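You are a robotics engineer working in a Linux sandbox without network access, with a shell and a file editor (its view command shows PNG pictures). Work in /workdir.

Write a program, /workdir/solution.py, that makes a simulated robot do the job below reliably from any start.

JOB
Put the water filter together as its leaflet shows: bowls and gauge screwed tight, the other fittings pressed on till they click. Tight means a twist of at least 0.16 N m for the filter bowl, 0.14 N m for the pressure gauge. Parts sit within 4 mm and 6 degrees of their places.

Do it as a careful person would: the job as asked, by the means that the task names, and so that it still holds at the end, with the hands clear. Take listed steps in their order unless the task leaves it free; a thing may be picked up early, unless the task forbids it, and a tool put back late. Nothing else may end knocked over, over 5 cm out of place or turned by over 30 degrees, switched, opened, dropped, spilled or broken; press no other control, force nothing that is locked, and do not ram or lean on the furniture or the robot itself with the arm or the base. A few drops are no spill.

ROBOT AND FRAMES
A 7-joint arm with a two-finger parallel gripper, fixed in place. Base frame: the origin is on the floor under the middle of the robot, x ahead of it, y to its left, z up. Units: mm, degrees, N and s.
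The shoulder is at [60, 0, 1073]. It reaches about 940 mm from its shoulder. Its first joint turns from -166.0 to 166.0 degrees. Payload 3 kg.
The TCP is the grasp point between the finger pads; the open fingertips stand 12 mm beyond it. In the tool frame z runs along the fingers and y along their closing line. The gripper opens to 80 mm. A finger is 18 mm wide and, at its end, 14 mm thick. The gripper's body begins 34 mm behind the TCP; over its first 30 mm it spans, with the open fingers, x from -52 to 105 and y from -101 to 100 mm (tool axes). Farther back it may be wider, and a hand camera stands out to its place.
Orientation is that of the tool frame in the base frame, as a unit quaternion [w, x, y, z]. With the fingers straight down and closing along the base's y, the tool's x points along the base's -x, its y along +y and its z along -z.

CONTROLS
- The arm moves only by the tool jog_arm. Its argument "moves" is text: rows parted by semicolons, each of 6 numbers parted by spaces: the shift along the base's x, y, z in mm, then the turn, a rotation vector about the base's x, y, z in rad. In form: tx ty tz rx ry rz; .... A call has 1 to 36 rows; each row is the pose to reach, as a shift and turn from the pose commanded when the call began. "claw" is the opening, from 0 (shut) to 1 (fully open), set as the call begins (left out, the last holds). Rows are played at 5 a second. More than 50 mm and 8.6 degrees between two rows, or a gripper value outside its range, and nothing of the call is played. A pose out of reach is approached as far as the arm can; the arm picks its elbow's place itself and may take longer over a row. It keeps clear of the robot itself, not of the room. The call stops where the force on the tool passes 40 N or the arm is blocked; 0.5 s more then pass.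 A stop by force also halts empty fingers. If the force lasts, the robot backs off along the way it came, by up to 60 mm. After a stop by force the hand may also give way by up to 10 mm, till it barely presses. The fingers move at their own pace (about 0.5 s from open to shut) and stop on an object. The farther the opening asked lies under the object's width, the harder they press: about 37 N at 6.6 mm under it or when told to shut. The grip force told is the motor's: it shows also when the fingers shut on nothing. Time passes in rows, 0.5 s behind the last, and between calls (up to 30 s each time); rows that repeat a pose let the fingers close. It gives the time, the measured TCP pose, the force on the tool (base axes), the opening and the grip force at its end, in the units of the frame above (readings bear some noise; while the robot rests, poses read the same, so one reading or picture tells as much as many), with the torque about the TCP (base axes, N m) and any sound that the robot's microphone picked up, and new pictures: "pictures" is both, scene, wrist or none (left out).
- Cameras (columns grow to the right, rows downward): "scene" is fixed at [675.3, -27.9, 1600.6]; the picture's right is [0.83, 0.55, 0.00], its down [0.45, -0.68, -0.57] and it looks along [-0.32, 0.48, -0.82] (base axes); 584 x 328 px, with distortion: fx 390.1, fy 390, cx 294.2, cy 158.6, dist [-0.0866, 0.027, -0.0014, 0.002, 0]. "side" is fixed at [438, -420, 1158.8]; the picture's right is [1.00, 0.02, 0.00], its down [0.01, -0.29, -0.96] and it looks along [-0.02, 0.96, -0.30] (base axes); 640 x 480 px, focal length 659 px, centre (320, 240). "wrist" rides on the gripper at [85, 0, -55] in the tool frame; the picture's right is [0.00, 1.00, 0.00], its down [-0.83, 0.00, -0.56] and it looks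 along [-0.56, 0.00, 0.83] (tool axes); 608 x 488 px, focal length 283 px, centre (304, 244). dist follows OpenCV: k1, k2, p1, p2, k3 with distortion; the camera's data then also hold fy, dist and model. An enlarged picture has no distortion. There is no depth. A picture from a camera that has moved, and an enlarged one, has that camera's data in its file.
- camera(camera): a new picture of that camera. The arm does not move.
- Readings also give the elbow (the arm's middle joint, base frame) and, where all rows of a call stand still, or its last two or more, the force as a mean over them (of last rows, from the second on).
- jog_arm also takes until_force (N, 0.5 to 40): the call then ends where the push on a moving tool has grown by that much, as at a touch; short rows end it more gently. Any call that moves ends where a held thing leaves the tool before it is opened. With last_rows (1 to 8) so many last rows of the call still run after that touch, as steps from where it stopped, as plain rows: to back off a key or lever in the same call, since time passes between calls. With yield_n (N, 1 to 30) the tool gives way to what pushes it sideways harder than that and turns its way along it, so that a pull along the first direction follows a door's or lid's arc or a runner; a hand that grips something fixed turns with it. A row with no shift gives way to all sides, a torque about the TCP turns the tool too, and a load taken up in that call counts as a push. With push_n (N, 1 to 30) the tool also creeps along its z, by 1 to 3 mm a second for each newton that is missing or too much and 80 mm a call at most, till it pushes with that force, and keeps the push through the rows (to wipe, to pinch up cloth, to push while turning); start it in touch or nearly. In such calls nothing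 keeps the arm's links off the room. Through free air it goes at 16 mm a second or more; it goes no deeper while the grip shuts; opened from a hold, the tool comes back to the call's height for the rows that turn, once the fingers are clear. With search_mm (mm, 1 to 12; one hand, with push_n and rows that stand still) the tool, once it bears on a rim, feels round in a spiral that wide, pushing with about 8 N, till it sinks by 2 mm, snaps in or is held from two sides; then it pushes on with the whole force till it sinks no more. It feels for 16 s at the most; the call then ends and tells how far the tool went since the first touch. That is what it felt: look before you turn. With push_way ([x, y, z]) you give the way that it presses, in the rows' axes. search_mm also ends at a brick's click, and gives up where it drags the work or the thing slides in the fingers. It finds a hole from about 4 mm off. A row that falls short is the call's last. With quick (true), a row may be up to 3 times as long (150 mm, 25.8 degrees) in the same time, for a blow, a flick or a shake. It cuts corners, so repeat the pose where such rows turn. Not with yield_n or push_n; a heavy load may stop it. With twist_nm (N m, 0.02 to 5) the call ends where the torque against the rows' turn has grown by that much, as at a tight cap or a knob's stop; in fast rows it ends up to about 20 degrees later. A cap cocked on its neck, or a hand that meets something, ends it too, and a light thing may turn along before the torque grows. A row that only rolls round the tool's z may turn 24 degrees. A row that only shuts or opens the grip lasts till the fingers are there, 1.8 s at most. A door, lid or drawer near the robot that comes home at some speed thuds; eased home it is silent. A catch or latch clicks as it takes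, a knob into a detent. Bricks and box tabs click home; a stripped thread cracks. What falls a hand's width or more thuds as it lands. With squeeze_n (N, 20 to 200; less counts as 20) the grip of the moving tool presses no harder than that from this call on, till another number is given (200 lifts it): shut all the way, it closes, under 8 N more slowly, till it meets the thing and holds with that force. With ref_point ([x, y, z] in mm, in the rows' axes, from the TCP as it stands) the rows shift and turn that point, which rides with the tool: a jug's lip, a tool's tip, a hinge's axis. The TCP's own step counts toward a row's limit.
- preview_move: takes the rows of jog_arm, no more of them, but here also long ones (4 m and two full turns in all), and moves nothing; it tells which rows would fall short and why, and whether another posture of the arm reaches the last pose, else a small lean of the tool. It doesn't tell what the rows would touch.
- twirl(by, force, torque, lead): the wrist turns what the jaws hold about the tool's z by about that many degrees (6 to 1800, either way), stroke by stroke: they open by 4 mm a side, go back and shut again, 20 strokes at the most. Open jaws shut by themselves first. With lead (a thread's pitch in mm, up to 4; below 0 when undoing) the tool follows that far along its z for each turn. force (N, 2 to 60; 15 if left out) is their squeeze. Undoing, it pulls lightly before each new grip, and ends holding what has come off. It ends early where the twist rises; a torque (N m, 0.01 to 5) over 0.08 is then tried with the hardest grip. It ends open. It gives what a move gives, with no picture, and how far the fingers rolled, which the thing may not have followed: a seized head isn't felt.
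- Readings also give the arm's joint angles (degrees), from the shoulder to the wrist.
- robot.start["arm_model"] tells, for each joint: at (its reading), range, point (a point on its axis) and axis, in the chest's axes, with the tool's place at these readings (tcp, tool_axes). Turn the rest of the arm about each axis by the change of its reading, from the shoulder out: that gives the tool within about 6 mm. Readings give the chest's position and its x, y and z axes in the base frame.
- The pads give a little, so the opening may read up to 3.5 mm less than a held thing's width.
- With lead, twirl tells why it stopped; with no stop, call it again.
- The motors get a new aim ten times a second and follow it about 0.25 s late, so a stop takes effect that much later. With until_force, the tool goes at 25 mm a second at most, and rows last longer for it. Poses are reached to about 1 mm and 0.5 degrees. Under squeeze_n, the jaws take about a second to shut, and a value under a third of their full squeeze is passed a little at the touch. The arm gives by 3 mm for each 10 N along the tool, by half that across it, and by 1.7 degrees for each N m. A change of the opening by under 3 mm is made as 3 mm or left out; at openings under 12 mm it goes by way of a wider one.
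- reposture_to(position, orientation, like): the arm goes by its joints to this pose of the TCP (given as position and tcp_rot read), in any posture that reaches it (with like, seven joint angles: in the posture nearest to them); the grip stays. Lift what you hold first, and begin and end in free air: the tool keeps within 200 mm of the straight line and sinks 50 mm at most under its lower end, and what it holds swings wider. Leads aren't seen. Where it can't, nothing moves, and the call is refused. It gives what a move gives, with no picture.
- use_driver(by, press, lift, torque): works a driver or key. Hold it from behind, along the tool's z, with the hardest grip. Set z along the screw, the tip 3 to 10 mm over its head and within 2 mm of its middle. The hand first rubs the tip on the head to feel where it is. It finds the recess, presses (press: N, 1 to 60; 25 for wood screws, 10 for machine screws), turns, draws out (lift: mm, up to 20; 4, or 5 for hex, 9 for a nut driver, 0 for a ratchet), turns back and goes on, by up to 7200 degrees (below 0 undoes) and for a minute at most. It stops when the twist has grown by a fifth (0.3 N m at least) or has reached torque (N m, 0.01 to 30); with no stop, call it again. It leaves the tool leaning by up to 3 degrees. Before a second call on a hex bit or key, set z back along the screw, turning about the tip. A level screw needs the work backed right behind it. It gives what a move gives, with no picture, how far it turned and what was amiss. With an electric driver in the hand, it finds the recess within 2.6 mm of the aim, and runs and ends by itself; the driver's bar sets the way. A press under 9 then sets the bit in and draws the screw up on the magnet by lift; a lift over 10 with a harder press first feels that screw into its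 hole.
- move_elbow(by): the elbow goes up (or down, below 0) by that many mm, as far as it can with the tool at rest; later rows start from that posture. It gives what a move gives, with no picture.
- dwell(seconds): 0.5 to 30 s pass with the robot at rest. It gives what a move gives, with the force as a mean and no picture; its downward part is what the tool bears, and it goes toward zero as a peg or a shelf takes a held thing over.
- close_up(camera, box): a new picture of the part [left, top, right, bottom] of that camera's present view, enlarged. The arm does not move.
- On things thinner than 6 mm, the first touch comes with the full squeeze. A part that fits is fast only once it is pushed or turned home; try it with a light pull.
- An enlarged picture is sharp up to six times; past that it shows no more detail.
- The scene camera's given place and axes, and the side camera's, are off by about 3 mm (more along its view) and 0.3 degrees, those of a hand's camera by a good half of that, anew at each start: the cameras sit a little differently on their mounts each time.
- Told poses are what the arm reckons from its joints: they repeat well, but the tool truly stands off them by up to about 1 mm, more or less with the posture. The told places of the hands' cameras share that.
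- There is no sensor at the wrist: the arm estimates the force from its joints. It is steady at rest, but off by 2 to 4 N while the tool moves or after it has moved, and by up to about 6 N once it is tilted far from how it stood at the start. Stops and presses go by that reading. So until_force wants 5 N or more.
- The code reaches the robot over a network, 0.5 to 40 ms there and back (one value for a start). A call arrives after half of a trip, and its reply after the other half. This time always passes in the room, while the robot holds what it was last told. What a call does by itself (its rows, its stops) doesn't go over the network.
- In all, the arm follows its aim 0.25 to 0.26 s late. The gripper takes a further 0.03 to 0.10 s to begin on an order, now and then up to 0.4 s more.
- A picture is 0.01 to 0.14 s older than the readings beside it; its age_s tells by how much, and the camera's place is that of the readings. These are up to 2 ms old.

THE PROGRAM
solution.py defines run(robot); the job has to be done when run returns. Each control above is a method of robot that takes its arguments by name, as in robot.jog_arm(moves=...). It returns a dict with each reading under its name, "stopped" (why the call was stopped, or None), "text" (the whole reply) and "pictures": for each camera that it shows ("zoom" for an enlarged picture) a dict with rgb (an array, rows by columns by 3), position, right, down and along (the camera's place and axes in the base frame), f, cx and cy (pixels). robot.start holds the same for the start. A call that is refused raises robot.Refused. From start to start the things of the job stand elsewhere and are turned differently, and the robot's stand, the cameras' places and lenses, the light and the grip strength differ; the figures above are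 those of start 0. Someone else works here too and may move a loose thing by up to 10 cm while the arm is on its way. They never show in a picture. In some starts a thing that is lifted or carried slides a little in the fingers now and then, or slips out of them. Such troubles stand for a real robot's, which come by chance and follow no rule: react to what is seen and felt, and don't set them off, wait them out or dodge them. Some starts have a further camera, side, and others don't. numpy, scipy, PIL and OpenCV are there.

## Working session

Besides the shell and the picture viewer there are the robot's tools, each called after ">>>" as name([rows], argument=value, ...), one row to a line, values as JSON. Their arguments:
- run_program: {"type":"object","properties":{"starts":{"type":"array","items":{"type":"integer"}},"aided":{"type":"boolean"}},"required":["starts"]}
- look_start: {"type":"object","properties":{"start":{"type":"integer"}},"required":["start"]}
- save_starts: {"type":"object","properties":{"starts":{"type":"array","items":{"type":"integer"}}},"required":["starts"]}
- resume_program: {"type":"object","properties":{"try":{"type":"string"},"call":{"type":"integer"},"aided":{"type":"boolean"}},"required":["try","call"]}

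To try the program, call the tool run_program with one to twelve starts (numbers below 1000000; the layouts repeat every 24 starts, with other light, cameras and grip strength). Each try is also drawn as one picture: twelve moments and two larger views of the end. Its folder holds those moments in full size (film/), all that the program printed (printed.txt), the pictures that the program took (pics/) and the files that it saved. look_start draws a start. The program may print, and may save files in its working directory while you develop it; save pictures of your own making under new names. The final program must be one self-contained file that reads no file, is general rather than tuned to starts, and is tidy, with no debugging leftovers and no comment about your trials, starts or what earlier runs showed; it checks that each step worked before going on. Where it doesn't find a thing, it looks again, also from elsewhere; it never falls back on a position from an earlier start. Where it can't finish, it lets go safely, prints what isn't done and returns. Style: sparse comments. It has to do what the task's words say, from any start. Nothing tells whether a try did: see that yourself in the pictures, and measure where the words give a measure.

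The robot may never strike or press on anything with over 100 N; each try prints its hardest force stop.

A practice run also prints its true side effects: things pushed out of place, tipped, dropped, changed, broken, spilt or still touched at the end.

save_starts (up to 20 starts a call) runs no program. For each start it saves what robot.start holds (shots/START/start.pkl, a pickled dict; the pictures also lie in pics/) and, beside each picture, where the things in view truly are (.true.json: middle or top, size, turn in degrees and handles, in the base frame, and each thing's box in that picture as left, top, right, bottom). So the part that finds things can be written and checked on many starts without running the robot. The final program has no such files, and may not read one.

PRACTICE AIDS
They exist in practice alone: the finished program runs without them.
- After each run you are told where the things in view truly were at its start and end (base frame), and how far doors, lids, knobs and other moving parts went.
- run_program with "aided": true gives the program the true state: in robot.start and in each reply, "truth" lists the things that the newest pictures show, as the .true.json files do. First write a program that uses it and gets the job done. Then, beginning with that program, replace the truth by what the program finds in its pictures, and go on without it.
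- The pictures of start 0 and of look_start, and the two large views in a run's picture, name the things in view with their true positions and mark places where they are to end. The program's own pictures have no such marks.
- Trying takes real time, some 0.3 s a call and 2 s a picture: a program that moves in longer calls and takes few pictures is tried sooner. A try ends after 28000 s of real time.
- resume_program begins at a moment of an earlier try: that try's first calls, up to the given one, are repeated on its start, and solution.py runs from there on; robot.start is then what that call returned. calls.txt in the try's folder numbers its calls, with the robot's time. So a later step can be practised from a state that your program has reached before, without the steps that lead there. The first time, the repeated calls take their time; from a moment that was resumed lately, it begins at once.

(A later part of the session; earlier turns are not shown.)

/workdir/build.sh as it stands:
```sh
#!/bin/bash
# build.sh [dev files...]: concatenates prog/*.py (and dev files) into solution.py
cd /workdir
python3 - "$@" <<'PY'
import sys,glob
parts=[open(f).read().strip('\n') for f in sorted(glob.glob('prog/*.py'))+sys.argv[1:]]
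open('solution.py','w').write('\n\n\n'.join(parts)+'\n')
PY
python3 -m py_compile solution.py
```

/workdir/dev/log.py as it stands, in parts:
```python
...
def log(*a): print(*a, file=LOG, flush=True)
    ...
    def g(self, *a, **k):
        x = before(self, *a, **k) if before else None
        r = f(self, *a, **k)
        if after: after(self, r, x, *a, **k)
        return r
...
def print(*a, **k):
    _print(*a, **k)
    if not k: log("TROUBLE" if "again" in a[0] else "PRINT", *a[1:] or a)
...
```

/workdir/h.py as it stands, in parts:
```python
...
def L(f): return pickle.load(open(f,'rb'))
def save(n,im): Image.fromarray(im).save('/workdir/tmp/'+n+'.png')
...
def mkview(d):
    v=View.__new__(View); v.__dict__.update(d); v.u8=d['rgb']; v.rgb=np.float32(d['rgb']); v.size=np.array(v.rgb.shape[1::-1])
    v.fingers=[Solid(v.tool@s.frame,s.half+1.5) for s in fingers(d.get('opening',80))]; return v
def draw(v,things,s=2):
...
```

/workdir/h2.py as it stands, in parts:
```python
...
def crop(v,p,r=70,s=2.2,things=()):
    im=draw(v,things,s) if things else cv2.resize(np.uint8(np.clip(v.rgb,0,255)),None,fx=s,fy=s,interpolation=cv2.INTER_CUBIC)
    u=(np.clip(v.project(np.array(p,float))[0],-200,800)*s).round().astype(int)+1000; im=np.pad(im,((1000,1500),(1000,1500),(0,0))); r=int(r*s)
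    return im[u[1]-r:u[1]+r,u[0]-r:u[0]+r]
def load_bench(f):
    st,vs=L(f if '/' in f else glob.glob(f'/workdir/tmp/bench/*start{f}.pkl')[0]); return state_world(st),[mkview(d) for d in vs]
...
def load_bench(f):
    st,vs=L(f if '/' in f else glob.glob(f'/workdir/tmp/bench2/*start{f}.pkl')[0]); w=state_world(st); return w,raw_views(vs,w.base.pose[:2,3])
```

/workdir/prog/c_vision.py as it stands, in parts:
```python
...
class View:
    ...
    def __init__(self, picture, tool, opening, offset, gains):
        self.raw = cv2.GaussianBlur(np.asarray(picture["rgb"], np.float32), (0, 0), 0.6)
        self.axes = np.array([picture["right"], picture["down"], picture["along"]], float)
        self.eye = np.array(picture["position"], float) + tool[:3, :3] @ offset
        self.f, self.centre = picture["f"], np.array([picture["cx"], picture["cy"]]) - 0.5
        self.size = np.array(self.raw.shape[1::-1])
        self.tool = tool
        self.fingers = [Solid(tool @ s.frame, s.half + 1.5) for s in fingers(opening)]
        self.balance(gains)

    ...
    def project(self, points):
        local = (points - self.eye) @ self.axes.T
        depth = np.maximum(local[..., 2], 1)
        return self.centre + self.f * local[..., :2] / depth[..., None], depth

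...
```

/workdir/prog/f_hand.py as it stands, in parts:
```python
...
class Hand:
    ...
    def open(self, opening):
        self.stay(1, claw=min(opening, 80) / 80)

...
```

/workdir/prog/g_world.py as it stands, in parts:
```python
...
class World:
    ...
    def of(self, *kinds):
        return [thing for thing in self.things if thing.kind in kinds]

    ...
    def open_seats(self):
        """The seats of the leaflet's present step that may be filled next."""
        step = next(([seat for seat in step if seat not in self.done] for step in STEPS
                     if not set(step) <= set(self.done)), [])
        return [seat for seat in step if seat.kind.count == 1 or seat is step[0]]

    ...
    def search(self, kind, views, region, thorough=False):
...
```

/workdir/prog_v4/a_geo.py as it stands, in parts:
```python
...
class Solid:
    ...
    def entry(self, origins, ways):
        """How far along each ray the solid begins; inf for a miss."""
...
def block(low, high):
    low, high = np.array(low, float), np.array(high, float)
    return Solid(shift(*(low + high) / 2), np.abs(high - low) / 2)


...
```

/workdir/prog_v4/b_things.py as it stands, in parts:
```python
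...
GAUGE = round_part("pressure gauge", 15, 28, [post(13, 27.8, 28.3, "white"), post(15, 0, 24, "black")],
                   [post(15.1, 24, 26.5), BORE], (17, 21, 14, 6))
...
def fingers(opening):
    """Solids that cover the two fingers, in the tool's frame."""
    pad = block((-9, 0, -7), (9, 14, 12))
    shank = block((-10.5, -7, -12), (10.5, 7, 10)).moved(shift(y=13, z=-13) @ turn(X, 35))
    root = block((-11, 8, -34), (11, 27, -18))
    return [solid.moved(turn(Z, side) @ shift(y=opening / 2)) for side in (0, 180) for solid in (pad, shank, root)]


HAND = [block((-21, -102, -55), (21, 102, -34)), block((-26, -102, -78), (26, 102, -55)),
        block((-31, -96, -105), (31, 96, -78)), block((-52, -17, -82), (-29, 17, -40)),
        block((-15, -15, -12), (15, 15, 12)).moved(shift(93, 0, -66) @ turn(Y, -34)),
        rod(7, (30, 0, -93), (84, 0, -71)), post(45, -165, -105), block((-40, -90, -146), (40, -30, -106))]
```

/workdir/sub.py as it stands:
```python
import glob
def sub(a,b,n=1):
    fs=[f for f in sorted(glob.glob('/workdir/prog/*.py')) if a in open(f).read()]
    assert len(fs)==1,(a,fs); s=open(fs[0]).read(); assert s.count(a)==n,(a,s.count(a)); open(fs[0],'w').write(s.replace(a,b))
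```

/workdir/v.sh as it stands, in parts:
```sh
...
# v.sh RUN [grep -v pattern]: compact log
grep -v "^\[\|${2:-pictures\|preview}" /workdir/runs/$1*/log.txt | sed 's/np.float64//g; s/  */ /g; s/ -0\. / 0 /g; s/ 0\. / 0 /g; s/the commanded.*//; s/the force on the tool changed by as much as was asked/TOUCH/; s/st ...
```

```bash
cd /workdir && sleep 570; cat tmp/bench_out.txt
```

```text
GAUGE 9.1s miss ['218'] | true 218:0.54 59:0.58 57:0.60 83:0.61 med 0.70 | false 218:0.52 86:0.40 82:0.39 60:0.37 med 0.26
```

```bash
cd /workdir && export OMP_NUM_THREADS=1 && cat t34.py; rm -f tmp/a.png; python3 t34.py 218:GAUGE
```

```text
# t34.py START KIND: true and found, drawn
exec(open('/workdir/h2.py').read())
ims=[]
for a in sys.argv[1:]:
    n,name,*r=a.split(':'); k=globals()[name]; w,views=load_bench(n); true=w.of(k); later=w.of(*PARTS[PARTS.index(k):],HOLDER)
    w2=World(arm); w2.things=[t for t in w.things if t not in later]; w2.search(k,views,w.around(w.base.pose[:2,3],520)); found=w2.of(k)
    for tag,ts in (('true',true),('found',found)):
        for t in ts:
            sc=judge(k,t.pose,views,w2.solids(found)); print(n,tag,t.middle,t.pose[:3,2],np.round(sc,2))
            other=found if tag=='true' else true
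            if not any(apart(t.pose,o.pose)[0]<5 and t.pose[:3,2]@o.pose[:3,2]>.9 for o in other): ims+=[crop(v,t.middle,int(r[0]) if r else 30,100/(int(r[0]) if r else 30)*1.5,[t])[:300,:300] for v in views]
save('a',grid(ims,4))
218 true [525.  -33.6 744.1] [ 0. -0.  1.] [  0.5 155.9   0.7]
218 found [ 973.  -176.8  745. ] [-0.7  0.7  0. ] [  0.5 201.1   1. ]
```

View /workdir/tmp/a.png

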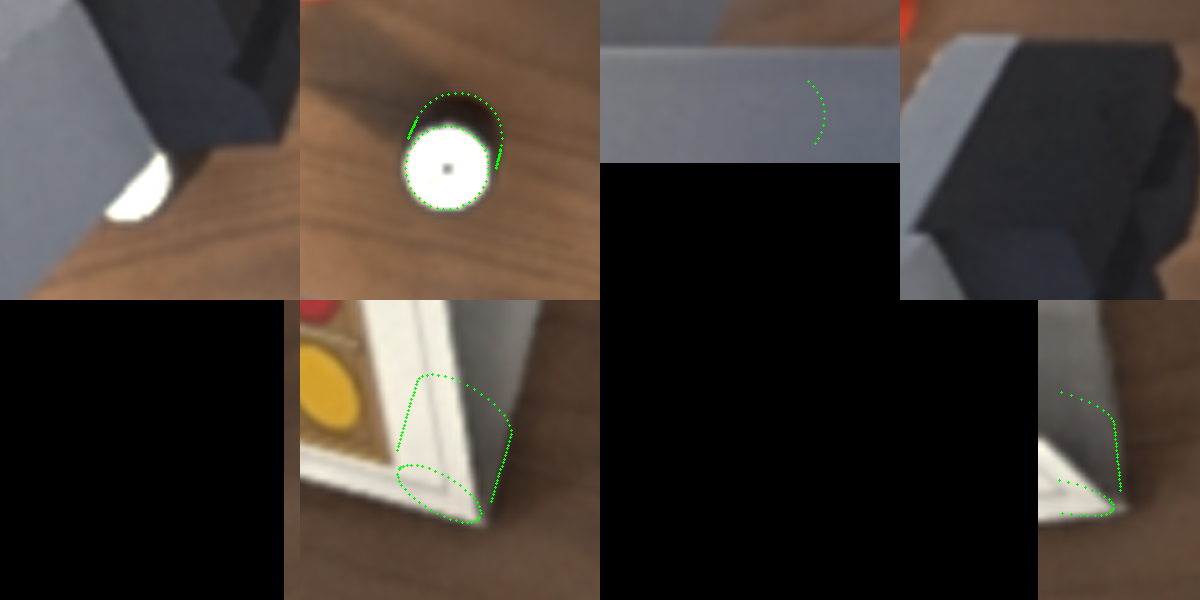

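```bash
cd /workdir && export OMP_NUM_THREADS=1 && rm -f tmp/a.png && cat > t40.py <<'E'
exec(open('/workdir/h2.py').read())
w,views=load_bench('218'); ims=[]
for v in views[1:3]:
    rays=v.rays(np.indices(v.size).T); m=np.zeros(rays.shape[:2],bool)
    for s in v.fingers: m|=s.entry(v.eye,rays)<np.inf
    im=np.uint8(np.clip(v.rgb,0,255)).copy()
    cs,_=cv2.findContours(np.uint8(m),cv2.RETR_LIST,cv2.CHAIN_APPROX_NONE); cv2.drawContours(im,cs,-1,(0,255,0),1)
    u=v.project(w.of(GAUGE)[0].middle)[0]; cv2.circle(im,tuple(int(x) for x in u),14,(255,0,255),1)
    ims.append(im)
save('a',np.hstack(ims))
E
python3 t40.py; cat tmp/bench_out.txt
```

```text
GAUGE 9.1s miss ['218'] | true 218:0.54 59:0.58 57:0.60 83:0.61 med 0.70 | false 218:0.52 86:0.40 82:0.39 60:0.37 med 0.26
```

View /workdir/tmp/a.png

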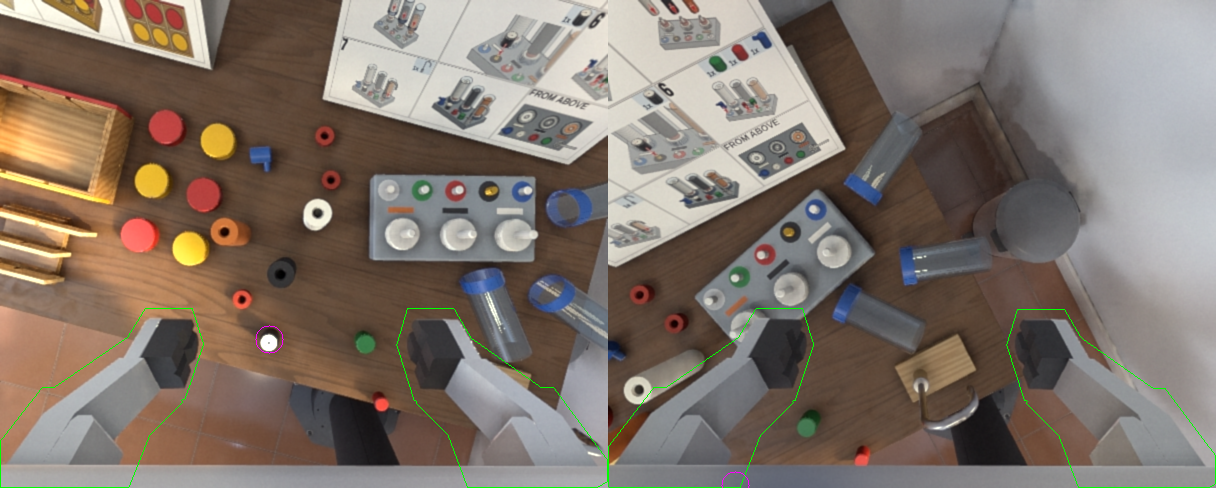

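```bash
cd /workdir && export OMP_NUM_THREADS=1 && rm -f tmp/a.png && python3 - <<'E'
from sub import sub
sub("for s in fingers(opening)]\n        self.balance","for s in fingers(opening) + HAND[:1]]\n        self.balance")
s=open('h.py').read()
s=s.replace("for s in fingers(d.get('opening',80))]","for s in fingers(d.get('opening',80))+HAND[:1]]")
open('h.py','w').write(s)
E
python3 t40.py; python3 - <<'E'
from PIL import Image
im=Image.open('/workdir/tmp/a.png'); im.crop((0,380,1216,488)).save('/workdir/tmp/a.png')
E
```

```text
(no output)
```

View /workdir/tmp/a.png

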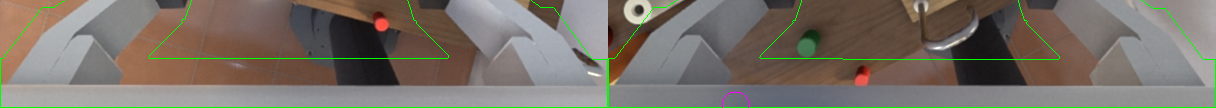

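```bash
cd /workdir && export OMP_NUM_THREADS=1 && rm -f tmp/a.png && python3 - <<'E'
from sub import sub
sub("for s in fingers(opening) + HAND[:1]]\n","for s in fingers(opening) + [PALM]]\n")
sub("HAND = [block((-21, -102, -55), (21, 102, -34)), block","PALM = block((-19, -100, -55), (19, 100, -36))\nHAND = [block((-21, -102, -55), (21, 102, -34)), block")
s=open('h.py').read()
s=s.replace("+HAND[:1]]","+[PALM]]")
open('h.py','w').write(s)
E
cat > t41.py <<'E'
exec(open('/workdir/h2.py').read())
out=[]
for f in sorted(glob.glob('tmp/bench2/*.pkl'))[::3]:
    st,vs=L(f); v=mkview({**vs[1],'rgb':vs[1]['raw']})
    px=np.stack([np.full(100,304),np.arange(388,488)],1); m=v.fingers[-1].entry(v.eye,v.rays(px))<np.inf
    col=v.rgb[440:486,250:360].mean(1); e=np.abs(np.diff(col,axis=0)).sum(1).argmax()+440
    out.append((388+m.argmax(),e))
print(np.array(out).T)
E
python3 t41.py; cat tmp/bench_out.txt
```

```text
[[457 451 470 474 464 461 466 464 463 467 447 450 446 454 455]
 [472 463 484 484 472 475 483 480 477 475 465 458 459 464 472]]
GAUGE 9.1s miss ['218'] | true 218:0.54 59:0.58 57:0.60 83:0.61 med 0.70 | false 218:0.52 86:0.40 82:0.39 60:0.37 med 0.26
```

```bash
cd /workdir && python3 - <<'E'
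from sub import sub
sub("""        for due in set(self.of(*(seat.kind for seat in self.open_seats()))) - {thing}:
""","""        for due in set(self.due()) - {thing}:
""")
sub("""    def start_of(self, seat):
""","""    def due(self):
        return self.of(*(seat.kind for seat in self.open_seats()))

    def start_of(self, seat):
""")
sub("""            if move is None:
                raise""","""            if move is None:
                for thing in world.due():
                    thing.doubts += 1
                raise""")
E
./build.sh dev/log.py; sleep 560; cat tmp/bench_out.txt
```

```text
GAUGE 9.1s miss ['218'] | true 218:0.54 59:0.58 57:0.60 83:0.61 med 0.70 | false 218:0.52 86:0.40 82:0.39 60:0.37 med 0.26
BOWL 8.0s miss [] | true 79:0.57 58:0.59 51:0.60 103:0.60 med 0.69 | false 76:0.31 100:0.31 84:0.29 52:0.29 med 0.00
SEDIMENT 5.1s miss [] | true 93:0.63 70:0.73 90:0.75 67:0.76 med 0.83 | false 208:0.50 56:0.47 52:0.43 76:0.43 med 0.29
```

>>> run_program(starts=[103,227,239,209,218,234], aided=true)

```text
start 103: the program ran to its end; ended at 1159 s after 543 calls; force stops 0; side effects: none; picture: runs/044_start103/film.png
truly, at the start (base frame, mm): filter base middle [495.0, 502.0, 770.0], turned -45.0 degrees; cartridge seal middle [550.0, 626.0, 736.0], turned 116.0 degrees; sediment cartridge middle [300.0, 655.0, 777.0], turned 177.0 degrees; cartridge seal middle [448.0, 306.0, 736.0], turned 37.0 degrees; carbon cartridge middle [295.0, 554.0, 777.0], turned -23.0 degrees; cartridge seal middle [413.0, 746.0, 736.0], turned -48.0 degrees; ceramic cartridge middle [226.0, 455.0, 777.0], turned 108.0 degrees; filter bowl middle [739.0, 412.0, 758.0], turned 125.0 degrees; filter bowl middle [677.0, 320.0, 758.0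], turned -174.0 degrees; filter bowl middle [596.0, 240.0, 758.0], turned 131.0 degrees; inlet elbow middle [400.0, 391.0, 740.0], turned 38.0 degrees; pressure gauge middle [405.0, 683.0, 744.0], turned 66.0 degrees; drain cap middle [330.0, 440.0, 740.0], turned 99.0 degrees; tap knob middle [626.0, 542.0, 742.0], turned -144.0 degrees; filter spout middle [496.0, 195.0, 815.0], turned -54.0 degrees; spout holder middle [494.0, 197.0, 743.0], turned -54.0 degrees
truly, at the end (base frame, mm): filter base middle [496.0, 505.0, 770.0], turned -44.0 degrees; cartridge seal middle [454.0, 582.0, 784.0], turned -62.0 degrees; sediment cartridge middle [454.0, 583.0, 837.0], turned 148.0 degrees; cartridge seal middle [575.0, 464.0, 784.0], turned 115.0 degrees; carbon cartridge middle [514.0, 524.0, 837.0], turned -14.0 degrees; cartridge seal middle [514.0, 523.0, 784.0], turned 163.0 degrees; ceramic cartridge middle [575.0, 464.0, 837.0], turned 169.0 degrees; filter bowl middle [575.0, 464.0, 828.0], turned 10.0 degrees; filter bowl middle [454.0, 583.0, 828.0], turned -89.0 degrees; filter bowl middle [514.0, 523.0, 828.0], turned -14.0 degrees; inlet elbow middle [388.0, 552.0, 778.0], turned -43.0 degrees; pressure gauge middle [430.0, 511.0, 776.0], turned 111.0 degrees; drain cap middle [467.0, 475.0, 772.0], turned -6.0 degrees; tap knob middle [504.0, 438.0, 774.0], turned -172.0 degrees; filter spout middle [562.0, 381.0, 836.0], turned -45.0 degrees; spout holder middle [494.0, 198.0, 743.0], turned -54.0 degrees
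The filter is put together.

start 227: the program ran to its end; ended at 1341 s after 594 calls; force stops 0; side effects: none; picture: runs/044_start227/film.png
truly, at the start (base frame, mm): filter base middle [460.0, 537.0, 770.0], turned -45.0 degrees; cartridge seal middle [225.0, 540.0, 736.0], turned -36.0 degrees; sediment cartridge middle [305.0, 634.0, 777.0], turned -77.0 degrees; cartridge seal middle [276.0, 496.0, 736.0], turned 0.0 degrees; carbon cartridge middle [363.0, 791.0, 777.0], turned 83.0 degrees; cartridge seal middle [226.0, 647.0, 736.0], turned -133.0 degrees; ceramic cartridge middle [413.0, 421.0, 777.0], turned 38.0 degrees; filter bowl middle [629.0, 554.0, 758.0], turned 114.0 degrees; filter bowl middle [651.0, 403.0, 758.0], turned 40.0 degrees; filter bowl middle [545.0, 325.0, 758.0], turned 151.0 degrees; inlet elbow middle [420.0, 725.0, 740.0], turned -141.0 degrees; pressure gauge middle [289.0, 382.0, 744.0], turned -107.0 degrees; drain cap middle [382.0, 362.0, 740.0], turned -3.0 degrees; tap knob middle [549.0, 641.0, 742.0], turned -132.0 degrees; filter spout middle [426.0, 253.0, 815.0], turned -45.0 degrees; jar lid middle [137.0, 718.0, 738.0], turned 45.0 degrees
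truly, at the end (base frame, mm): filter base middle [462.0, 538.0, 770.0], turned -45.0 degrees; cartridge seal middle [540.0, 497.0, 784.0], turned -141.0 degrees; sediment cartridge middle [421.0, 616.0, 837.0], turned -136.0 degrees; cartridge seal middle [480.0, 557.0, 784.0], turned 151.0 degrees; carbon cartridge middle [480.0, 557.0, 837.0], turned 38.0 degrees; cartridge seal middle [420.0, 616.0, 784.0], turned 2.0 degrees; ceramic cartridge middle [540.0, 497.0, 837.0], turned 99.0 degrees; filter bowl middle [541.0, 496.0, 828.0], turned -22.0 degrees; filter bowl middle [420.0, 616.0, 828.0], turned -83.0 degrees; filter bowl middle [481.0, 556.0, 828.0], turned -23.0 degrees; inlet elbow middle [354.0, 587.0, 778.0], turned -45.0 degrees; pressure gauge middle [396.0, 545.0, 776.0], turned 88.0 degrees; drain cap middle [433.0, 508.0, 772.0], turned 147.0 degrees; tap knob middle [469.0, 472.0, 774.0], turned 34.0 degrees; filter spout middle [526.0, 413.0, 836.0], turned -47.0 degrees; spout holder middle [423.0, 256.0, 743.0], turned -45.0 degrees
The filter is put together.

start 239: the program ran to its end; ended at 1585 s after 713 calls; force stops 1, the hardest at 40 N; side effects: none; picture: runs/044_start239/film.png
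truly, at the start (base frame, mm): filter base middle [443.0, 650.0, 770.0], turned -68.0 degrees; cartridge seal middle [290.0, 481.0, 736.0], turned -48.0 degrees; sediment cartridge middle [127.0, 734.0, 777.0], turned -53.0 degrees; cartridge seal middle [212.0, 752.0, 736.0], turned 41.0 degrees; carbon cartridge middle [317.0, 827.0, 777.0], turned -157.0 degrees; cartridge seal middle [227.0, 535.0, 736.0], turned 124.0 degrees; ceramic cartridge middle [76.0, 694.0, 777.0], turned -168.0 degrees; filter bowl middle [660.0, 523.0, 758.0], turned 68.0 degrees; filter bowl middle [416.0, 443.0, 758.0], turned -4.0 degrees; filter bowl middle [566.0, 428.0, 758.0], turned 112.0 degrees; inlet elbow middle [160.0, 678.0, 740.0], turned 4.0 degrees; pressure gauge middle [300.0, 565.0, 744.0], turned -99.0 degrees; drain cap middle [117.0, 559.0, 740.0], turned -30.0 degrees; tap knob middle [162.0, 526.0, 742.0], turned 27.0 degrees; filter spout middle [396.0, 297.0, 815.0], turned -43.0 degrees; jar lid middle [67.0, 789.0, 738.0], turned 45.0 degrees
truly, at the end (base frame, mm): filter base middle [445.0, 650.0, 770.0], turned -67.0 degrees; cartridge seal middle [436.0, 738.0, 784.0], turned 60.0 degrees; sediment cartridge middle [437.0, 738.0, 837.0], turned -1.0 degrees; cartridge seal middle [469.0, 660.0, 784.0], turned 4.0 degrees; carbon cartridge middle [470.0, 659.0, 837.0], turned 164.0 degrees; cartridge seal middle [502.0, 582.0, 784.0], turned 99.0 degrees; ceramic cartridge middle [502.0, 582.0, 837.0], turned -99.0 degrees; filter bowl middle [502.0, 581.0, 828.0], turned -94.0 degrees; filter bowl middle [436.0, 738.0, 828.0], turned -173.0 degrees; filter bowl middle [469.0, 660.0, 828.0], turned -41.0 degrees; inlet elbow middle [363.0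, 736.0, 778.0], turned -67.0 degrees; pressure gauge middle [386.0, 681.0, 776.0], turned 120.0 degrees; drain cap middle [406.0, 633.0, 772.0], turned -174.0 degrees; tap knob middle [426.0, 585.0, 774.0], turned 162.0 degrees; filter spout middle [455.0, 509.0, 836.0], turned -73.0 degrees; spout holder middle [393.0, 299.0, 743.0], turned -43.0 degrees
Looking again: stopped in row 30: the held thing left the tool; the commanded pose is now the measured one
Looking again: not to be seen: seal
Looking again: stopped in row 4: the held thing left the tool; the commanded pose is now the measured one
Looking again: stopped in row 15: the force on the tool passed its limit at 40 N (the readings are from after the stop); the commanded pose is now the measured one
Looking again: not to be seen: tap knob
Looking again: no way to fit the pressure gauge
Looking again: no way to fit the pressure gauge
Looking again: no way to fit the pressure gauge
Looking again: no way to fit the drain cap
Looking again: no way to fit the drain cap
Looking again: no way to fit the drain cap
The filter is put together.

start 209: the program ran to its end; ended at 1264 s after 585 calls; force stops 0; side effects: none; picture: runs/044_start209/film.png
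truly, at the start (base frame, mm): filter base middle [460.0, 467.0, 770.0], turned -45.0 degrees; cartridge seal middle [521.0, 608.0, 736.0], turned -120.0 degrees; sediment cartridge middle [347.0, 354.0, 777.0], turned 174.0 degrees; cartridge seal middle [622.0, 503.0, 736.0], turned 32.0 degrees; carbon cartridge middle [253.0, 572.0, 777.0], turned 149.0 degrees; cartridge seal middle [368.0, 601.0, 736.0], turned 138.0 degrees; ceramic cartridge middle [310.0, 623.0, 777.0], turned 61.0 degrees; filter bowl middle [719.0, 396.0, 758.0], turned 123.0 degrees; filter bowl middle [600.0, 357.0, 758.0], turned 44.0 degrees; filter bowl middle [555.0, 220.0, 758.0], turned -71.0 degrees; inlet elbow middle [418.0, 708.0, 740.0], turned 101.0 degrees; pressure gauge middle [270.0, 481.0, 744.0], turned 76.0 degrees; drain cap middle [422.0, 335.0, 740.0], turned -178.0 degrees; tap knob middle [323.0, 423.0, 742.0], turned -22.0 degrees; filter spout middle [426.0, 210.0, 815.0], turned -33.0 degrees; jar lid middle [137.0, 648.0, 738.0], turned 45.0 degrees
truly, at the end (base frame, mm): filter base middle [461.0, 467.0, 770.0], turned -45.0 degrees; cartridge seal middle [419.0, 545.0, 784.0], turned 0.0 degrees; sediment cartridge middle [419.0, 545.0, 837.0], turned -171.0 degrees; cartridge seal middle [479.0, 485.0, 784.0], turned 138.0 degrees; carbon cartridge middle [479.0, 485.0, 837.0], turned 135.0 degrees; cartridge seal middle [539.0, 425.0, 784.0], turned 3.0 degrees; ceramic cartridge middle [539.0, 425.0, 837.0], turned 16.0 degrees; filter bowl middle [539.0, 425.0, 828.0], turned -34.0 degrees; filter bowl middle [419.0, 545.0, 828.0], turned -59.0 degrees; filter bowl middle [479.0, 485.0, 828.0], turned 15.0 degrees; inlet elbow middle [352.0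, 515.0, 778.0], turned -45.0 degrees; pressure gauge middle [394.0, 474.0, 776.0], turned -134.0 degrees; drain cap middle [431.0, 437.0, 772.0], turned -59.0 degrees; tap knob middle [468.0, 400.0, 774.0], turned 9.0 degrees; filter spout middle [525.0, 342.0, 836.0], turned -47.0 degrees; spout holder middle [423.0, 212.0, 743.0], turned -33.0 degrees
The filter is put together.

start 218: the program ran to its end; ended at 1420 s after 642 calls; force stops 0; side effects: none; picture: runs/044_start218/film.png
truly, at the start (base frame, mm): filter base middle [548.0, -383.0, 770.0], turned 59.0 degrees; cartridge seal middle [605.0, -26.0, 736.0], turned -141.0 degrees; sediment cartridge middle [658.0, -196.0, 777.0], turned -176.0 degrees; cartridge seal middle [767.0, -277.0, 736.0], turned 43.0 degrees; carbon cartridge middle [612.0, -112.0, 777.0], turned 124.0 degrees; cartridge seal middle [699.0, -250.0, 736.0], turned 41.0 degrees; ceramic cartridge middle [699.0, -76.0, 777.0], turned -168.0 degrees; filter bowl middle [455.0, -600.0, 758.0], turned 73.0 degrees; filter bowl middle [319.0, -480.0, 758.0], turned 27.0 degrees; filter bowl middle [385.0, -363.0, 758.0], turned -98.0 degrees; inlet elbow middle [785.0, -169.0, 740.0], turned -26.0 degrees; pressure gauge middle [525.0, -33.0, 744.0], turned -124.0 degrees; drain cap middle [346.0, -137.0, 740.0], turned 37.0 degrees; tap knob middle [444.0, -164.0, 742.0], turned 158.0 degrees; filter spout middle [275.0, -312.0, 815.0], turned -135.0 degrees; spout holder middle [278.0, -309.0, 743.0], turned -135.0 degrees
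truly, at the end (base frame, mm): filter base middle [547.0, -403.0, 770.0], turned -132.0 degrees; cartridge seal middle [510.0, -483.0, 784.0], turned -66.0 degrees; sediment cartridge middle [623.0, -358.0, 837.0], turned 67.0 degrees; cartridge seal middle [567.0, -420.0, 784.0], turned 107.0 degrees; carbon cartridge middle [567.0, -421.0, 837.0], turned -55.0 degrees; cartridge seal middle [623.0, -357.0, 784.0], turned 59.0 degrees; ceramic cartridge middle [510.0, -484.0, 837.0], turned 46.0 degrees; filter bowl middle [623.0, -357.0, 828.0], turned -27.0 degrees; filter bowl middle [567.0, -420.0, 828.0], turned -102.0 degrees; filter bowl middle [510.0, -484.0, 828.0], turned 170.0 degrees; inlet elbow middle [590.0, -293.0, 778.0], turned -132.0 degrees; pressure gauge middle [551.0, -336.0, 776.0], turned 59.0 degrees; drain cap middle [516.0, -375.0, 772.0], turned -141.0 degrees; tap knob middle [481.0, -414.0, 774.0], turned 11.0 degrees; filter spout middle [427.0, -474.0, 836.0], turned -132.0 degrees; water filter leaflet middle [742.0, -522.0, 863.0], turned -135.0 degrees
Looking again: the seal wasn't caught
Looking again: no way to fit the pressure gauge
Looking again: no way to fit the pressure gauge
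Looking again: no way to fit the pressure gauge
Looking again: no way to fit the pressure gauge
The filter is put together.

start 234: the program ran to its end; ended at 1210 s after 562 calls; force stops 0; side effects: none; picture: runs/044_start234/film.png
truly, at the start (base frame, mm): filter base middle [495.0, 502.0, 770.0], turned -45.0 degrees; cartridge seal middle [557.0, 609.0, 736.0], turned -170.0 degrees; sediment cartridge middle [319.0, 459.0, 777.0], turned -3.0 degrees; cartridge seal middle [366.0, 685.0, 736.0], turned 32.0 degrees; carbon cartridge middle [669.0, 504.0, 777.0], turned 167.0 degrees; cartridge seal middle [301.0, 653.0, 736.0], turned 93.0 degrees; ceramic cartridge middle [258.0, 499.0, 777.0], turned -56.0 degrees; filter bowl middle [743.0, 415.0, 758.0], turned -12.0 degrees; filter bowl middle [651.0, 357.0, 758.0], turned -46.0 degrees; filter bowl middle [579.0, 283.0, 758.0], turned -40.0 degrees; inlet elbow middle [220.0, 557.0, 740.0], turned 54.0 degrees; pressure gauge middle [373.0, 411.0, 744.0], turned 38.0 degrees; drain cap middle [273.0, 698.0, 740.0], turned 25.0 degrees; tap knob middle [243.0, 425.0, 742.0], turned 140.0 degrees; filter spout middle [487.0, 234.0, 815.0], turned -27.0 degrees; jar lid middle [173.0, 683.0, 738.0], turned 45.0 degrees
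truly, at the end (base frame, mm): filter base middle [494.0, 498.0, 770.0], turned -46.0 degrees; cartridge seal middle [454.0, 577.0, 784.0], turned -53.0 degrees; sediment cartridge middle [454.0, 577.0, 837.0], turned -168.0 degrees; cartridge seal middle [571.0, 455.0, 784.0], turned 15.0 degrees; carbon cartridge middle [512.0, 516.0, 837.0], turned 165.0 degrees; cartridge seal middle [512.0, 516.0, 784.0], turned 92.0 degrees; ceramic cartridge middle [571.0, 455.0, 837.0], turned -12.0 degrees; filter bowl middle [571.0, 454.0, 828.0], turned -38.0 degrees; filter bowl middle [513.0, 516.0, 828.0], turned -16.0 degrees; filter bowl middle [454.0, 577.0, 828.0], turned -1.0 degrees; inlet elbow middle [387.0, 549.0, 778.0], turned -45.0 degrees; pressure gauge middle [427.0, 506.0, 776.0], turned -38.0 degrees; drain cap middle [463.0, 469.0, 772.0], turned -66.0 degrees; tap knob middle [499.0, 431.0, 774.0], turned -25.0 degrees; filter spout middle [553.0, 370.0, 836.0], turned -53.0 degrees; spout holder middle [484.0, 236.0, 743.0], turned -27.0 degrees
Looking again: the inlet elbow wasn't caught
The filter is put together.
```

```bash
cd /workdir && cat tmp/bench_out.txt; for r in 044_start234 044_start239; do echo == $r; awk '/^take spout/{p=1} p' runs/$r/log.txt | grep -v "^\[" | sed 's/np.float64//g; s/  */ /g; s/the commanded.*//; s/the force on the tool changed by as much as was asked/TOUCH/; s/stopped in //' | tr -d "'," | cut -c1-190; done
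```

```text
GAUGE 9.1s miss ['218'] | true 218:0.54 59:0.58 57:0.60 83:0.61 med 0.70 | false 218:0.52 86:0.40 82:0.39 60:0.37 med 0.26
BOWL 8.0s miss [] | true 79:0.57 58:0.59 51:0.60 103:0.60 med 0.69 | false 76:0.31 100:0.31 84:0.29 52:0.29 med 0.00
SEDIMENT 5.1s miss [] | true 93:0.63 70:0.73 90:0.75 67:0.76 med 0.83 | false 208:0.50 56:0.47 52:0.43 76:0.43 med 0.29
SPOUT 67.2s miss [] | true 95:0.62 70:0.63 67:0.63 79:0.64 med 0.69 | false 54:0.46 75:0.42 100:0.41 99:0.41 med 0.37
SEAL 3.3s miss [] | true 93:0.86 80:0.87 57:0.89 63:0.91 med 0.97 | false 80:0.06 78:0.04 51:0.03 209:0.03 med 0.02
== 044_start234
take spout at [485.4 233.6 814.4] -> seat cost 0.0 lean 00 grip 1
 #539 t1156.6 n1 {claw: 0.26} p[387.6 550.0 844.2] F[0.8 -0.1 0.6] Tz0.04 w20.1 g0 q[90 35 -27 120 32 9 -5] 
 #541 t1159.7 n11 {} p[463.4 245.0 928.8] F[0.1 -0.6 -3.4] Tz0.02 w20.1 g0 q[70 0 -39 142 0 38 -32] 
 #542 t1160.6 n2 {pictures: wrist} p[463.4 245.1 928.8] F[0.1 -0.6 -3.6] Tz0.02 w20.1 g0 q[70 0 -39 142 0 38 -32] 
 #544 t1164.2 n14 {} p[463.8 245.5 929.5] F[0.3 -1.6 0.1] Tz-0.02 w20.1 g0 q[66 0 -35 142 0 38 -122] 
 #545 t1165.1 n2 {pictures: wrist} p[463.8 245.5 929.4] F[0.6 -1.4 -0.1] Tz-0.03 w20.1 g0 q[66 0 -35 142 0 38 -122] 
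 #546 t1168.6 n13 {until_force: 8} p[466.1 246.5 869.0] F[-0.6 -0.3 0.2] Tz0.02 w20.1 g0 q[64 10 -31 142 11 29 -129] 
 #547 t1170.2 n4 {claw: 0 squeeze_n: 60} p[466.1 246.5 869.1] F[-0.7 -0.7 0.1] Tz0.02 w9.9 g46 q[64 10 -31 142 10 29 -129] 
deliver spout seat
 #549 t1172.5 n8 {} p[540.3 391.8 924.3] F[-0.3 0.0 -2.9] Tz-0.01 w9.9 g46 q[66 25 -29 111 16 48 -104] 
 #550 t1173.5 n2 {pictures: wrist} p[540.7 392.0 924.1] F[-0.5 -0.7 -2.2] Tz0.07 w9.9 g46 q[66 25 -29 111 16 48 -104] 
 follow filter base None score 0.31 share 0.14 moved [0. 0. 0.] 0.0 err [1.8 0.5 0. ] tilt 0.0/0 yaw -46.4/-46.0
 in hand: err [ 2.3 -0.5 -0.5] tilt 0.1/1 yaw -46.7/-48.0
 #551 t1176.6 n13 {until_force: 6} p[540.8 391.4 899.4] F[-1.7 -0.6 -1.7] Tz-0.17 w9.9 g46 q[65 28 -28 111 17 45 -105] row 11: TOUCH; 
 #552 t1194.2 n8 {push_n: 10 search_mm: 5} p[545.3 388.2 892.5] F[-1.6 1.9 5.2] Tz0.19 w9.5 g46 q[63 28 -25 112 16 43 -104] 
 #553 t1196.3 n8 {push_n: 10} p[544.7 388.2 891.7] F[-2.5 0.4 9.4] Tz0.21 w9.5 g45 q[63 28 -25 112 16 43 -104] 
 #554 t1198.4 n8 {push_n: 17} p[544.0 388.4 889.3] F[-4.4 -0.4 15.7] Tz-0.12 w9.5 g46 q[63 28 -25 112 15 42 -103] heard: snap
 #555 t1200.0 n5 {push_n: 2} p[543.9 388.4 889.3] F[0.9 4.5 0.2] Tz-0.13 w9.5 g46 q[63 28 -25 112 15 42 -103] 
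 #556 t1201.7 n1 {claw: 0.26} p[542.9 388.6 889.4] F[1.9 -1.3 0.0] Tz-0.03 w20.7 g0 q[63 28 -25 112 15 42 -103] 
 #557 t1202.8 n3 {} p[544.7 385.2 947.8] F[-0.5 -2.0 -3.6] Tz-0.08 w20.7 g0 q[63 22 -26 111 11 49 -101] 
 #558 t1203.8 n2 {pictures: wrist} p[544.9 385.4 947.7] F[-0.6 -2.0 -3.5] Tz-0.09 w20.7 g0 q[63 22 -26 111 11 49 -101] 
 follow filter base True score 0.67 share 0.28 moved [-2.7 1.2 0. ] 0.3 err [-0.9 1.7 0. ] tilt 0.0/0 yaw -46.1/-46.0
 fit seat spout score 0.22>0.34 share 0.42 by [-0.1 -2. 0.1] [ 0.6 -0. 3. ] err [ 1.6 3.6 -0.9] tilt 0.6/0 yaw -43.1/-53.0
 #559 t1205.8 n1 {claw: 0.38} p[544.9 385.4 947.7] F[-0.6 -2.1 -3.4] Tz-0.08 w30.6 g0 q[63 22 -26 111 11 49 -101] 
 #560 t1206.9 n3 {} p[544.7 385.3 1007.8] F[1.3 -0.5 -0.8] Tz-0.27 w30.6 g0 q[63 17 -26 108 8 56 -99] 
 #561 t1208.1 n3 {} p[544.9 385.2 1059.5] F[-0.5 -0.7 -0.5] Tz-0.01 w30.6 g0 q[63 14 -26 104 6 63 -98] 
 #562 t1209.7 n1 {position: [544.7 385.20000000000005 1110.0] like: [38.46056259951421 11.073545997856451 0.0 98.31615174278967 0.020323735983715202 70.7008505103315 -120.06109367897989] ori
PRINT The filter is put together.
== 044_start239
take spout at [395.9 297.6 814.3] -> seat cost 0.0 lean 00 grip 1
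 #691 t1540.2 n1 {claw: 0.26} p[361.4 734.5 845.4] F[1.7 1.4 -1.3] Tz0.06 w20.4 g0 q[100 65 -45 73 31 41 38] 
 #693 t1544.1 n16 {} p[377.3 314.2 929.2] F[-0.6 0.3 0.1] Tz0.14 w20.4 g0 q[108 -8 -64 146 -12 38 5] 
 #694 t1545.0 n2 {pictures: wrist} p[377.5 314.5 929.3] F[-0.8 0.6 -0.1] Tz0.15 w20.4 g0 q[108 -8 -64 146 -12 38 5] 
 #696 t1548.7 n15 {} p[377.5 314.2 930.7] F[0.1 1.9 -0.4] Tz0.15 w20.4 g0 q[122 -18 -79 146 -28 41 -73] 
 #697 t1549.6 n2 {pictures: wrist} p[377.6 314.1 930.8] F[-0.3 2.1 -0.1] Tz0.16 w20.4 g0 q[122 -18 -79 146 -28 41 -73] 
 #698 t1553.2 n14 {until_force: 8} p[377.7 314.0 869.6] F[-1.0 0.7 0.7] Tz0.08 w20.4 g0 q[151 -17 -110 146 -32 32 -70] 
 #699 t1554.7 n4 {claw: 0 squeeze_n: 60} p[377.8 313.9 869.6] F[-0.7 0.6 0.5] Tz0.08 w9.2 g46 q[151 -17 -110 146 -32 32 -70] 
deliver spout seat
 #701 t1558.0 n13 {} p[447.7 534.0 925.1] F[-0.1 1.3 -1.2] Tz0.11 w9.2 g46 q[90 37 -42 99 27 56 -75] 
 #702 t1558.9 n2 {pictures: wrist} p[447.7 532.5 925.5] F[-0.3 1.1 -1.4] Tz0.14 w9.2 g46 q[90 36 -42 100 27 56 -75] 
 follow filter base True score 0.50 share 0.16 moved [0.6 1.5 0. ] 0.2 err [1. 0.1 0. ] tilt 0.0/0 yaw -67.2/-67.0
 in hand: err [ 1.1 -1. 0.7] tilt 0.7/1 yaw -67.0/-69.0
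 #703 t1562.7 n14 {until_force: 6} p[449.4 534.9 902.9] F[-0.2 1.1 -0.4] Tz0.15 w9.2 g46 q[89 39 -41 100 30 54 -76] row 11: TOUCH; 
 #704 t1572.3 n8 {push_n: 10 search_mm: 5} p[453.3 533.7 892.7] F[-1.9 -0.2 3.7] Tz0.09 w9.2 g46 q[87 39 -39 99 29 52 -76] row 8: it sank and bears again or is held from two sides; 
 #705 t1574.5 n8 {push_n: 10} p[452.3 534.1 889.8] F[-5.4 -0.2 8.9] Tz0.11 w9.2 g46 q[87 40 -39 99 29 52 -76] heard: snap
 #706 t1576.0 n5 {push_n: 2} p[452.3 534.1 889.8] F[-3.5 2.0 1.1] Tz0.1 w9.2 g46 q[87 39 -39 99 29 52 -76] 
 #707 t1576.7 n1 {claw: 0.26} p[453.1 533.2 888.3] F[-2.1 0.8 -1.6] Tz0.13 w20.7 g1 q[87 40 -38 99 29 53 -76] 
 #708 t1577.8 n3 {} p[453.7 533.8 949.4] F[-0.9 1.1 -1.6] Tz0.1 w20.4 g0 q[88 34 -40 98 24 58 -74] 
 #709 t1578.7 n2 {pictures: wrist} p[453.6 533.7 949.3] F[-0.7 1.1 -1.7] Tz0.11 w20.4 g0 q[88 34 -40 98 24 58 -74] 
 follow filter base True score 0.62 share 0.28 moved [-0.1 -0.5 0. ] 0.0 err [ 0.9 -0.4 0. ] tilt 0.0/0 yaw -67.2/-67.0
 fit seat spout score 0.47>0.57 share 0.59 by [-0.7 -0.1 -0.3] [ 0.1 -0.3 -5.1] err [ 1. 1. -1.1] tilt 0.3/0 yaw -72.3/-73.0
 #710 t1580.8 n1 {claw: 0.38} p[453.6 533.7 949.3] F[-0.7 1.2 -1.7] Tz0.11 w30.3 g0 q[88 34 -40 98 24 58 -74] 
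 #711 t1582.0 n3 {} p[453.2 533.2 1009.2] F[0.0 0.9 -2.2] Tz0.32 w30.3 g0 q[90 30 -43 95 22 64 -72] 
 #712 t1583.1 n3 {} p[454.1 533.1 1060.1] F[0.0 1.1 -0.6] Tz0.07 w30.3 g0 q[91 28 -45 91 20 70 -71] 
 #713 t1585.1 n1 {position: [453.6999999999999 533.8 1110.0] like: [53.57482880295168 19.597267200243735 0.0 86.31607537837665 0.022707717255808273 74.07435200055934 -60.16588022657127] orie
PRINT The filter is put together.
```

```bash
cd /workdir && cat > t42.py <<'E'
import glob,re,sys
name=sys.argv[1] if len(sys.argv)>1 else 'spout'
for f in sorted(glob.glob('runs/*/log.txt')):
    if int(f[5:8])<int(sys.argv[2] if len(sys.argv)>2 else 24): continue
    t=open(f).read(); i=t.rfind(f'deliver {name} seat')
    if i<0: continue
    j=t.rfind(f'take {name}',0,i); g=re.search(r'lean (\S+) grip (\S+)',t[j:i]); t=t[i:]
    h=re.search(r'in hand: err \[(.*?)\] tilt \S+ yaw (\S+)/(\S+)',t); s=re.search(rf'fit seat {name} score \S+>(\S+) share (\S+) by \[.*?\] \[(.*?)\] err \[.*?\] tilt \S+ yaw (\S+)/(\S+)',t)
    if not(h and s): continue
    b=re.findall(r'follow filter base .* yaw (\S+)/(\S+)',t[:s.start()])[-1]
    w=lambda a:(a+180)%360-180
    seg=t[h.end():s.start()]; P=[[float(x) for x in p.split(',')] for p in re.findall(r' p\[(.*?)\]',seg)]
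    tm=[float(x) for x in re.findall(r' t(\d+\.\d) ',seg)]; se='search' in seg
    print(f[5:-8],g and g.groups(),f'hand {w(float(h[3])-float(h[2])):5.1f} end {w(float(s[5])-float(b[0])):5.1f} seen {float(s[3].split()[2]):5.1f} ({s[1]},{s[2]})', f'search {tm[1]-tm[0]:.0f}s by {P[1][0]-P[0][0]:.1f},{P[1][1]-P[0][1]:.1f},{P[1][2]-P[0][2]:.1f}' if se else '', 'err',h[1])
E
python3 t42.py spout
```

```text
027_start51 ('0,0', '1') hand  -1.3 end  -1.5 seen   2.3 (0.42,0.55)  err  0.5  0.4 -0.3
028_start50 ('7,7', '1') hand  -1.2 end  -2.5 seen  -3.2 (0.58,0.57) search 5s by -0.1,0.2,-9.8 err  0.4 -0.  -0.6
028_start67 ('0,0', '1') hand  -1.2 end  -1.0 seen   1.3 (0.44,0.41)  err -0.5  1.2 -1. 
028_start68 ('0,0', '1') hand  -0.7 end  -0.1 seen  -0.2 (0.48,0.54)  err -0.1  0.5  0.2
028_start70 ('0,0', '0') hand  -0.4 end  -1.3 seen  -2.0 (0.54,0.69) search 6s by 1.0,0.5,-12.8 err -0.1 -0.4 -0.4
030_start73 ('7,7', '1') hand  -0.2 end   0.8 seen  -1.8 (0.46,0.37)  err  1.3  5.  -0.5
030_start77 ('0,0', '1') hand   0.1 end   5.1 seen   4.7 (0.53,0.52) search 17s by -4.6,-2.3,-1.3 err -3.4  3.1 -0.2
030_start78 ('0,0', '0') hand  -0.2 end  -0.3 seen  -0.7 (0.56,0.69)  err  1.1 -1.4 -0.8
034_start80 ('0,0', '0') hand   0.8 end   0.6 seen   1.5 (0.50,0.69) search 7s by -1.9,1.3,-12.8 err  0.  -0.1  0.6
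035_start76 ('0,0', '1') hand   0.4 end  -0.7 seen   1.2 (0.47,0.57)  err -0.2 -0.1 -0.5
035_start83 ('0,0', '1') hand   0.8 end   0.7 seen   0.2 (0.46,0.40)  err -0.1 -1.  -0.2
037_start85 ('0,0', '1') hand  -1.1 end  -1.0 seen   0.3 (0.50,0.40)  err  0.8 -0.1 -0.5
037_start86 ('0,0', '1') hand  -0.4 end  -0.5 seen   1.0 (0.46,0.40) search 18s by -2.1,-4.8,-10.8 err -0.3 -1.9  0.6
037_start88 ('0,0', '1') hand  -0.1 end  -1.1 seen  -1.1 (0.57,0.53) search 9s by 1.1,-2.8,-10.5 err  0.4 -1.1 -0.5
037_start89 ('7,7', '1') hand  -0.1 end  -1.3 seen   0.8 (0.40,0.54)  err  0.2 -1.2 -0.5
037_start90 ('0,0', '1') hand  -0.5 end  -2.2 seen  -1.7 (0.49,0.54)  err  1.3 -1.5 -0.1
037_start93 ('0,0', '1') hand  -0.1 end  -1.5 seen  -1.5 (0.46,0.39)  err  0.2  0.4 -0.2
037_start95 ('15,15', '1') hand  -0.4 end  -2.7 seen  -2.8 (0.57,0.52) search 18s by 4.1,-4.2,-10.6 err 1.2 0.2 0.8
039_start99 ('0,0', '1') hand  -0.1 end  -0.9 seen   0.1 (0.61,0.42)  err -0.4 -1.  -0.4
044_start103 ('0,0', '1') hand  -0.8 end  -0.7 seen   1.3 (0.55,0.57)  err  0.2  0.3 -0.2
044_start209 ('7,7', '1') hand  -2.3 end  -2.3 seen  -1.2 (0.54,0.56)  err  2.4 -0.5  0.3
044_start218 ('7,7', '1') hand  -0.8 end  -0.1 seen  -2.0 (0.49,0.41)  err -1.  -2.1  0.1
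044_start227 ('0,0', '1') hand  -2.4 end  -2.2 seen  -1.4 (0.62,0.57)  err 2.1 0.  0.2
044_start234 ('0,0', '1') hand  -1.3 end  -6.9 seen   3.0 (0.34,0.42) search 18s by 4.5,-3.2,-6.9 err  2.3 -0.5 -0.5
044_start239 ('0,0', '1') hand  -2.0 end  -5.8 seen  -5.1 (0.57,0.59) search 10s by 3.9,-1.2,-10.2 err  1.1 -1.   0.7
```

```bash
cd /workdir && python3 t42.py "inlet elbow" | cut -c1-130; cat resume.py; grep -B1 "^take spout" runs/044_start234/log.txt; cat tmp/bench_out.txt | tail -2
```

```text
028_start50 ('29,29', '1') hand -179.3 end  -0.2 seen  -1.7 (0.87,0.33)  err  0.6 -0.5  0. 
028_start67 ('22,22', '1') hand 179.8 end  -1.0 seen  -1.9 (0.88,0.34)  err -0.9 -0.2 -0.5
028_start68 ('22,22', '1') hand 179.9 end   0.1 seen  -1.9 (0.88,0.34) search 2s by -0.2,0.3,-9.1 err 0.5 0.3 0.1
028_start70 ('22,22', '1') hand -179.5 end   0.0 seen  -1.0 (0.87,0.34) search 1s by 0.0,0.0,-0.4 err 0.  0.6 0.2
030_start72 ('29,29', '1') hand 178.9 end  -1.0 seen  -2.3 (0.87,0.31) search 3s by 0.0,-0.7,-9.1 err -0.4 -0.8  0.3
030_start73 ('22,22', '1') hand -180.0 end  -0.1 seen  -1.3 (0.87,0.33) search 3s by -1.1,1.2,-9.7 err -0.4  1.5  0.4
030_start77 ('22,22', '1') hand -177.6 end   0.9 seen  -1.0 (0.86,0.33) search 7s by -1.2,-0.3,-9.6 err  1.1  1.7 -0.3
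030_start78 ('22,22', '1') hand -178.3 end   1.7 seen   0.0 (0.85,0.32) search 3s by -1.0,0.0,-9.2 err 1.1 1.  0.7
030_start80 ('29,30', '1') hand -179.5 end   0.6 seen  -1.2 (0.87,0.31)  err 0.9 1.6 0.2
035_start76 ('22,22', '1') hand -179.4 end   0.5 seen  -0.8 (0.86,0.33) search 3s by 0.1,-0.2,-9.3 err 0.9 1.4 0.8
035_start83 ('22,22', '1') hand -179.1 end   0.8 seen  -0.9 (0.87,0.33)  err  1.   0.8 -0.6
037_start85 ('22,22', '1') hand 179.3 end  -0.8 seen  -1.6 (0.87,0.32)  err 2.1 1.5 0.1
037_start86 ('22,22', '1') hand 179.9 end  -0.4 seen  -1.7 (0.87,0.32) search 4s by -2.1,0.3,-10.6 err -1.7  0.6  0.2
037_start88 ('22,22', '1') hand 179.9 end  -1.0 seen  -2.8 (0.87,0.33)  err 0.4 0.6 0.7
037_start89 ('22,22', '1') hand -179.2 end  -0.3 seen  -2.5 (0.87,0.32) search 3s by -0.7,-0.6,-9.7 err  0.6 -0.5 -0.3
037_start90 ('22,22', '1') hand 179.9 end  -1.1 seen  -1.8 (0.87,0.32) search 3s by 0.0,0.1,-9.4 err  1.7  0.7 -0.6
037_start93 ('14,15', '1') hand -179.3 end   0.9 seen   1.3 (0.87,0.35) search 3s by -1.1,0.3,-9.7 err 0.4 1.  1.2
037_start95 ('22,22', '1') hand -179.1 end   0.4 seen  -1.5 (0.87,0.33) search 4s by -1.5,-0.1,-9.9 err -1.  -0.2 -0.3
039_start99 ('22,22', '1') hand -179.8 end   0.1 seen  -0.6 (0.87,0.33) search 2s by 0.2,0.3,-9.1 err -0.5 -0.3 -0.2
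044_start103 ('22,22', '1') hand -178.5 end   1.4 seen   0.4 (0.79,0.33)  err 0.4 1.8 0.7
044_start209 ('22,22', '1') hand -179.4 end  -0.1 seen  -1.9 (0.86,0.33) search 3s by -0.2,-0.5,-9.2 err  0.8 -0.   0.5
044_start218 ('22,22', '1') hand 179.9 end   0.1 seen  -0.8 (0.85,0.33) search 4s by -1.0,0.7,-10.2 err -0.3 -0.1  0.4
044_start227 ('22,22', '1') hand -179.1 end  -0.1 seen  -1.1 (0.87,0.32) search 3s by -0.8,-0.4,-9.4 err  0.2  0.3 -0.3
044_start234 ('22,22', '1') hand -178.8 end   1.4 seen  -0.1 (0.86,0.33)  err  2.5  1.8 -1.2
044_start239 ('22,22', '1') hand -179.8 end   0.4 seen  -2.0 (0.83,0.33) search 4s by -1.6,-0.5,-10.6 err -1.   0.2 -0. 
# resume.py RUN K [python statements editing s]: writes dev/_resume.py for state K of that run; prints the call number
exec(open('/workdir/h.py').read())
w,s=load_state(sys.argv[1],int(sys.argv[2]))
s['gain']=np.float16(s['gain'])
if len(sys.argv)>3: exec(sys.argv[3])
open('/workdir/dev/_resume.py','w').write('RESUME = '+repr(pickle.dumps(s))+'\n'); print('call',s['call'])
[53] call 538 cpu 203
take spout at [485.4 233.6 814.4] -> seat cost 0.0 lean 0,0 grip 1
SPOUT 67.2s miss [] | true 95:0.62 70:0.63 67:0.63 79:0.64 med 0.69 | false 54:0.46 75:0.42 100:0.41 99:0.41 med 0.37
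SEAL 3.3s miss [] | true 93:0.86 80:0.87 57:0.89 63:0.91 med 0.97 | false 80:0.06 78:0.04 51:0.03 209:0.03 med 0.02
```

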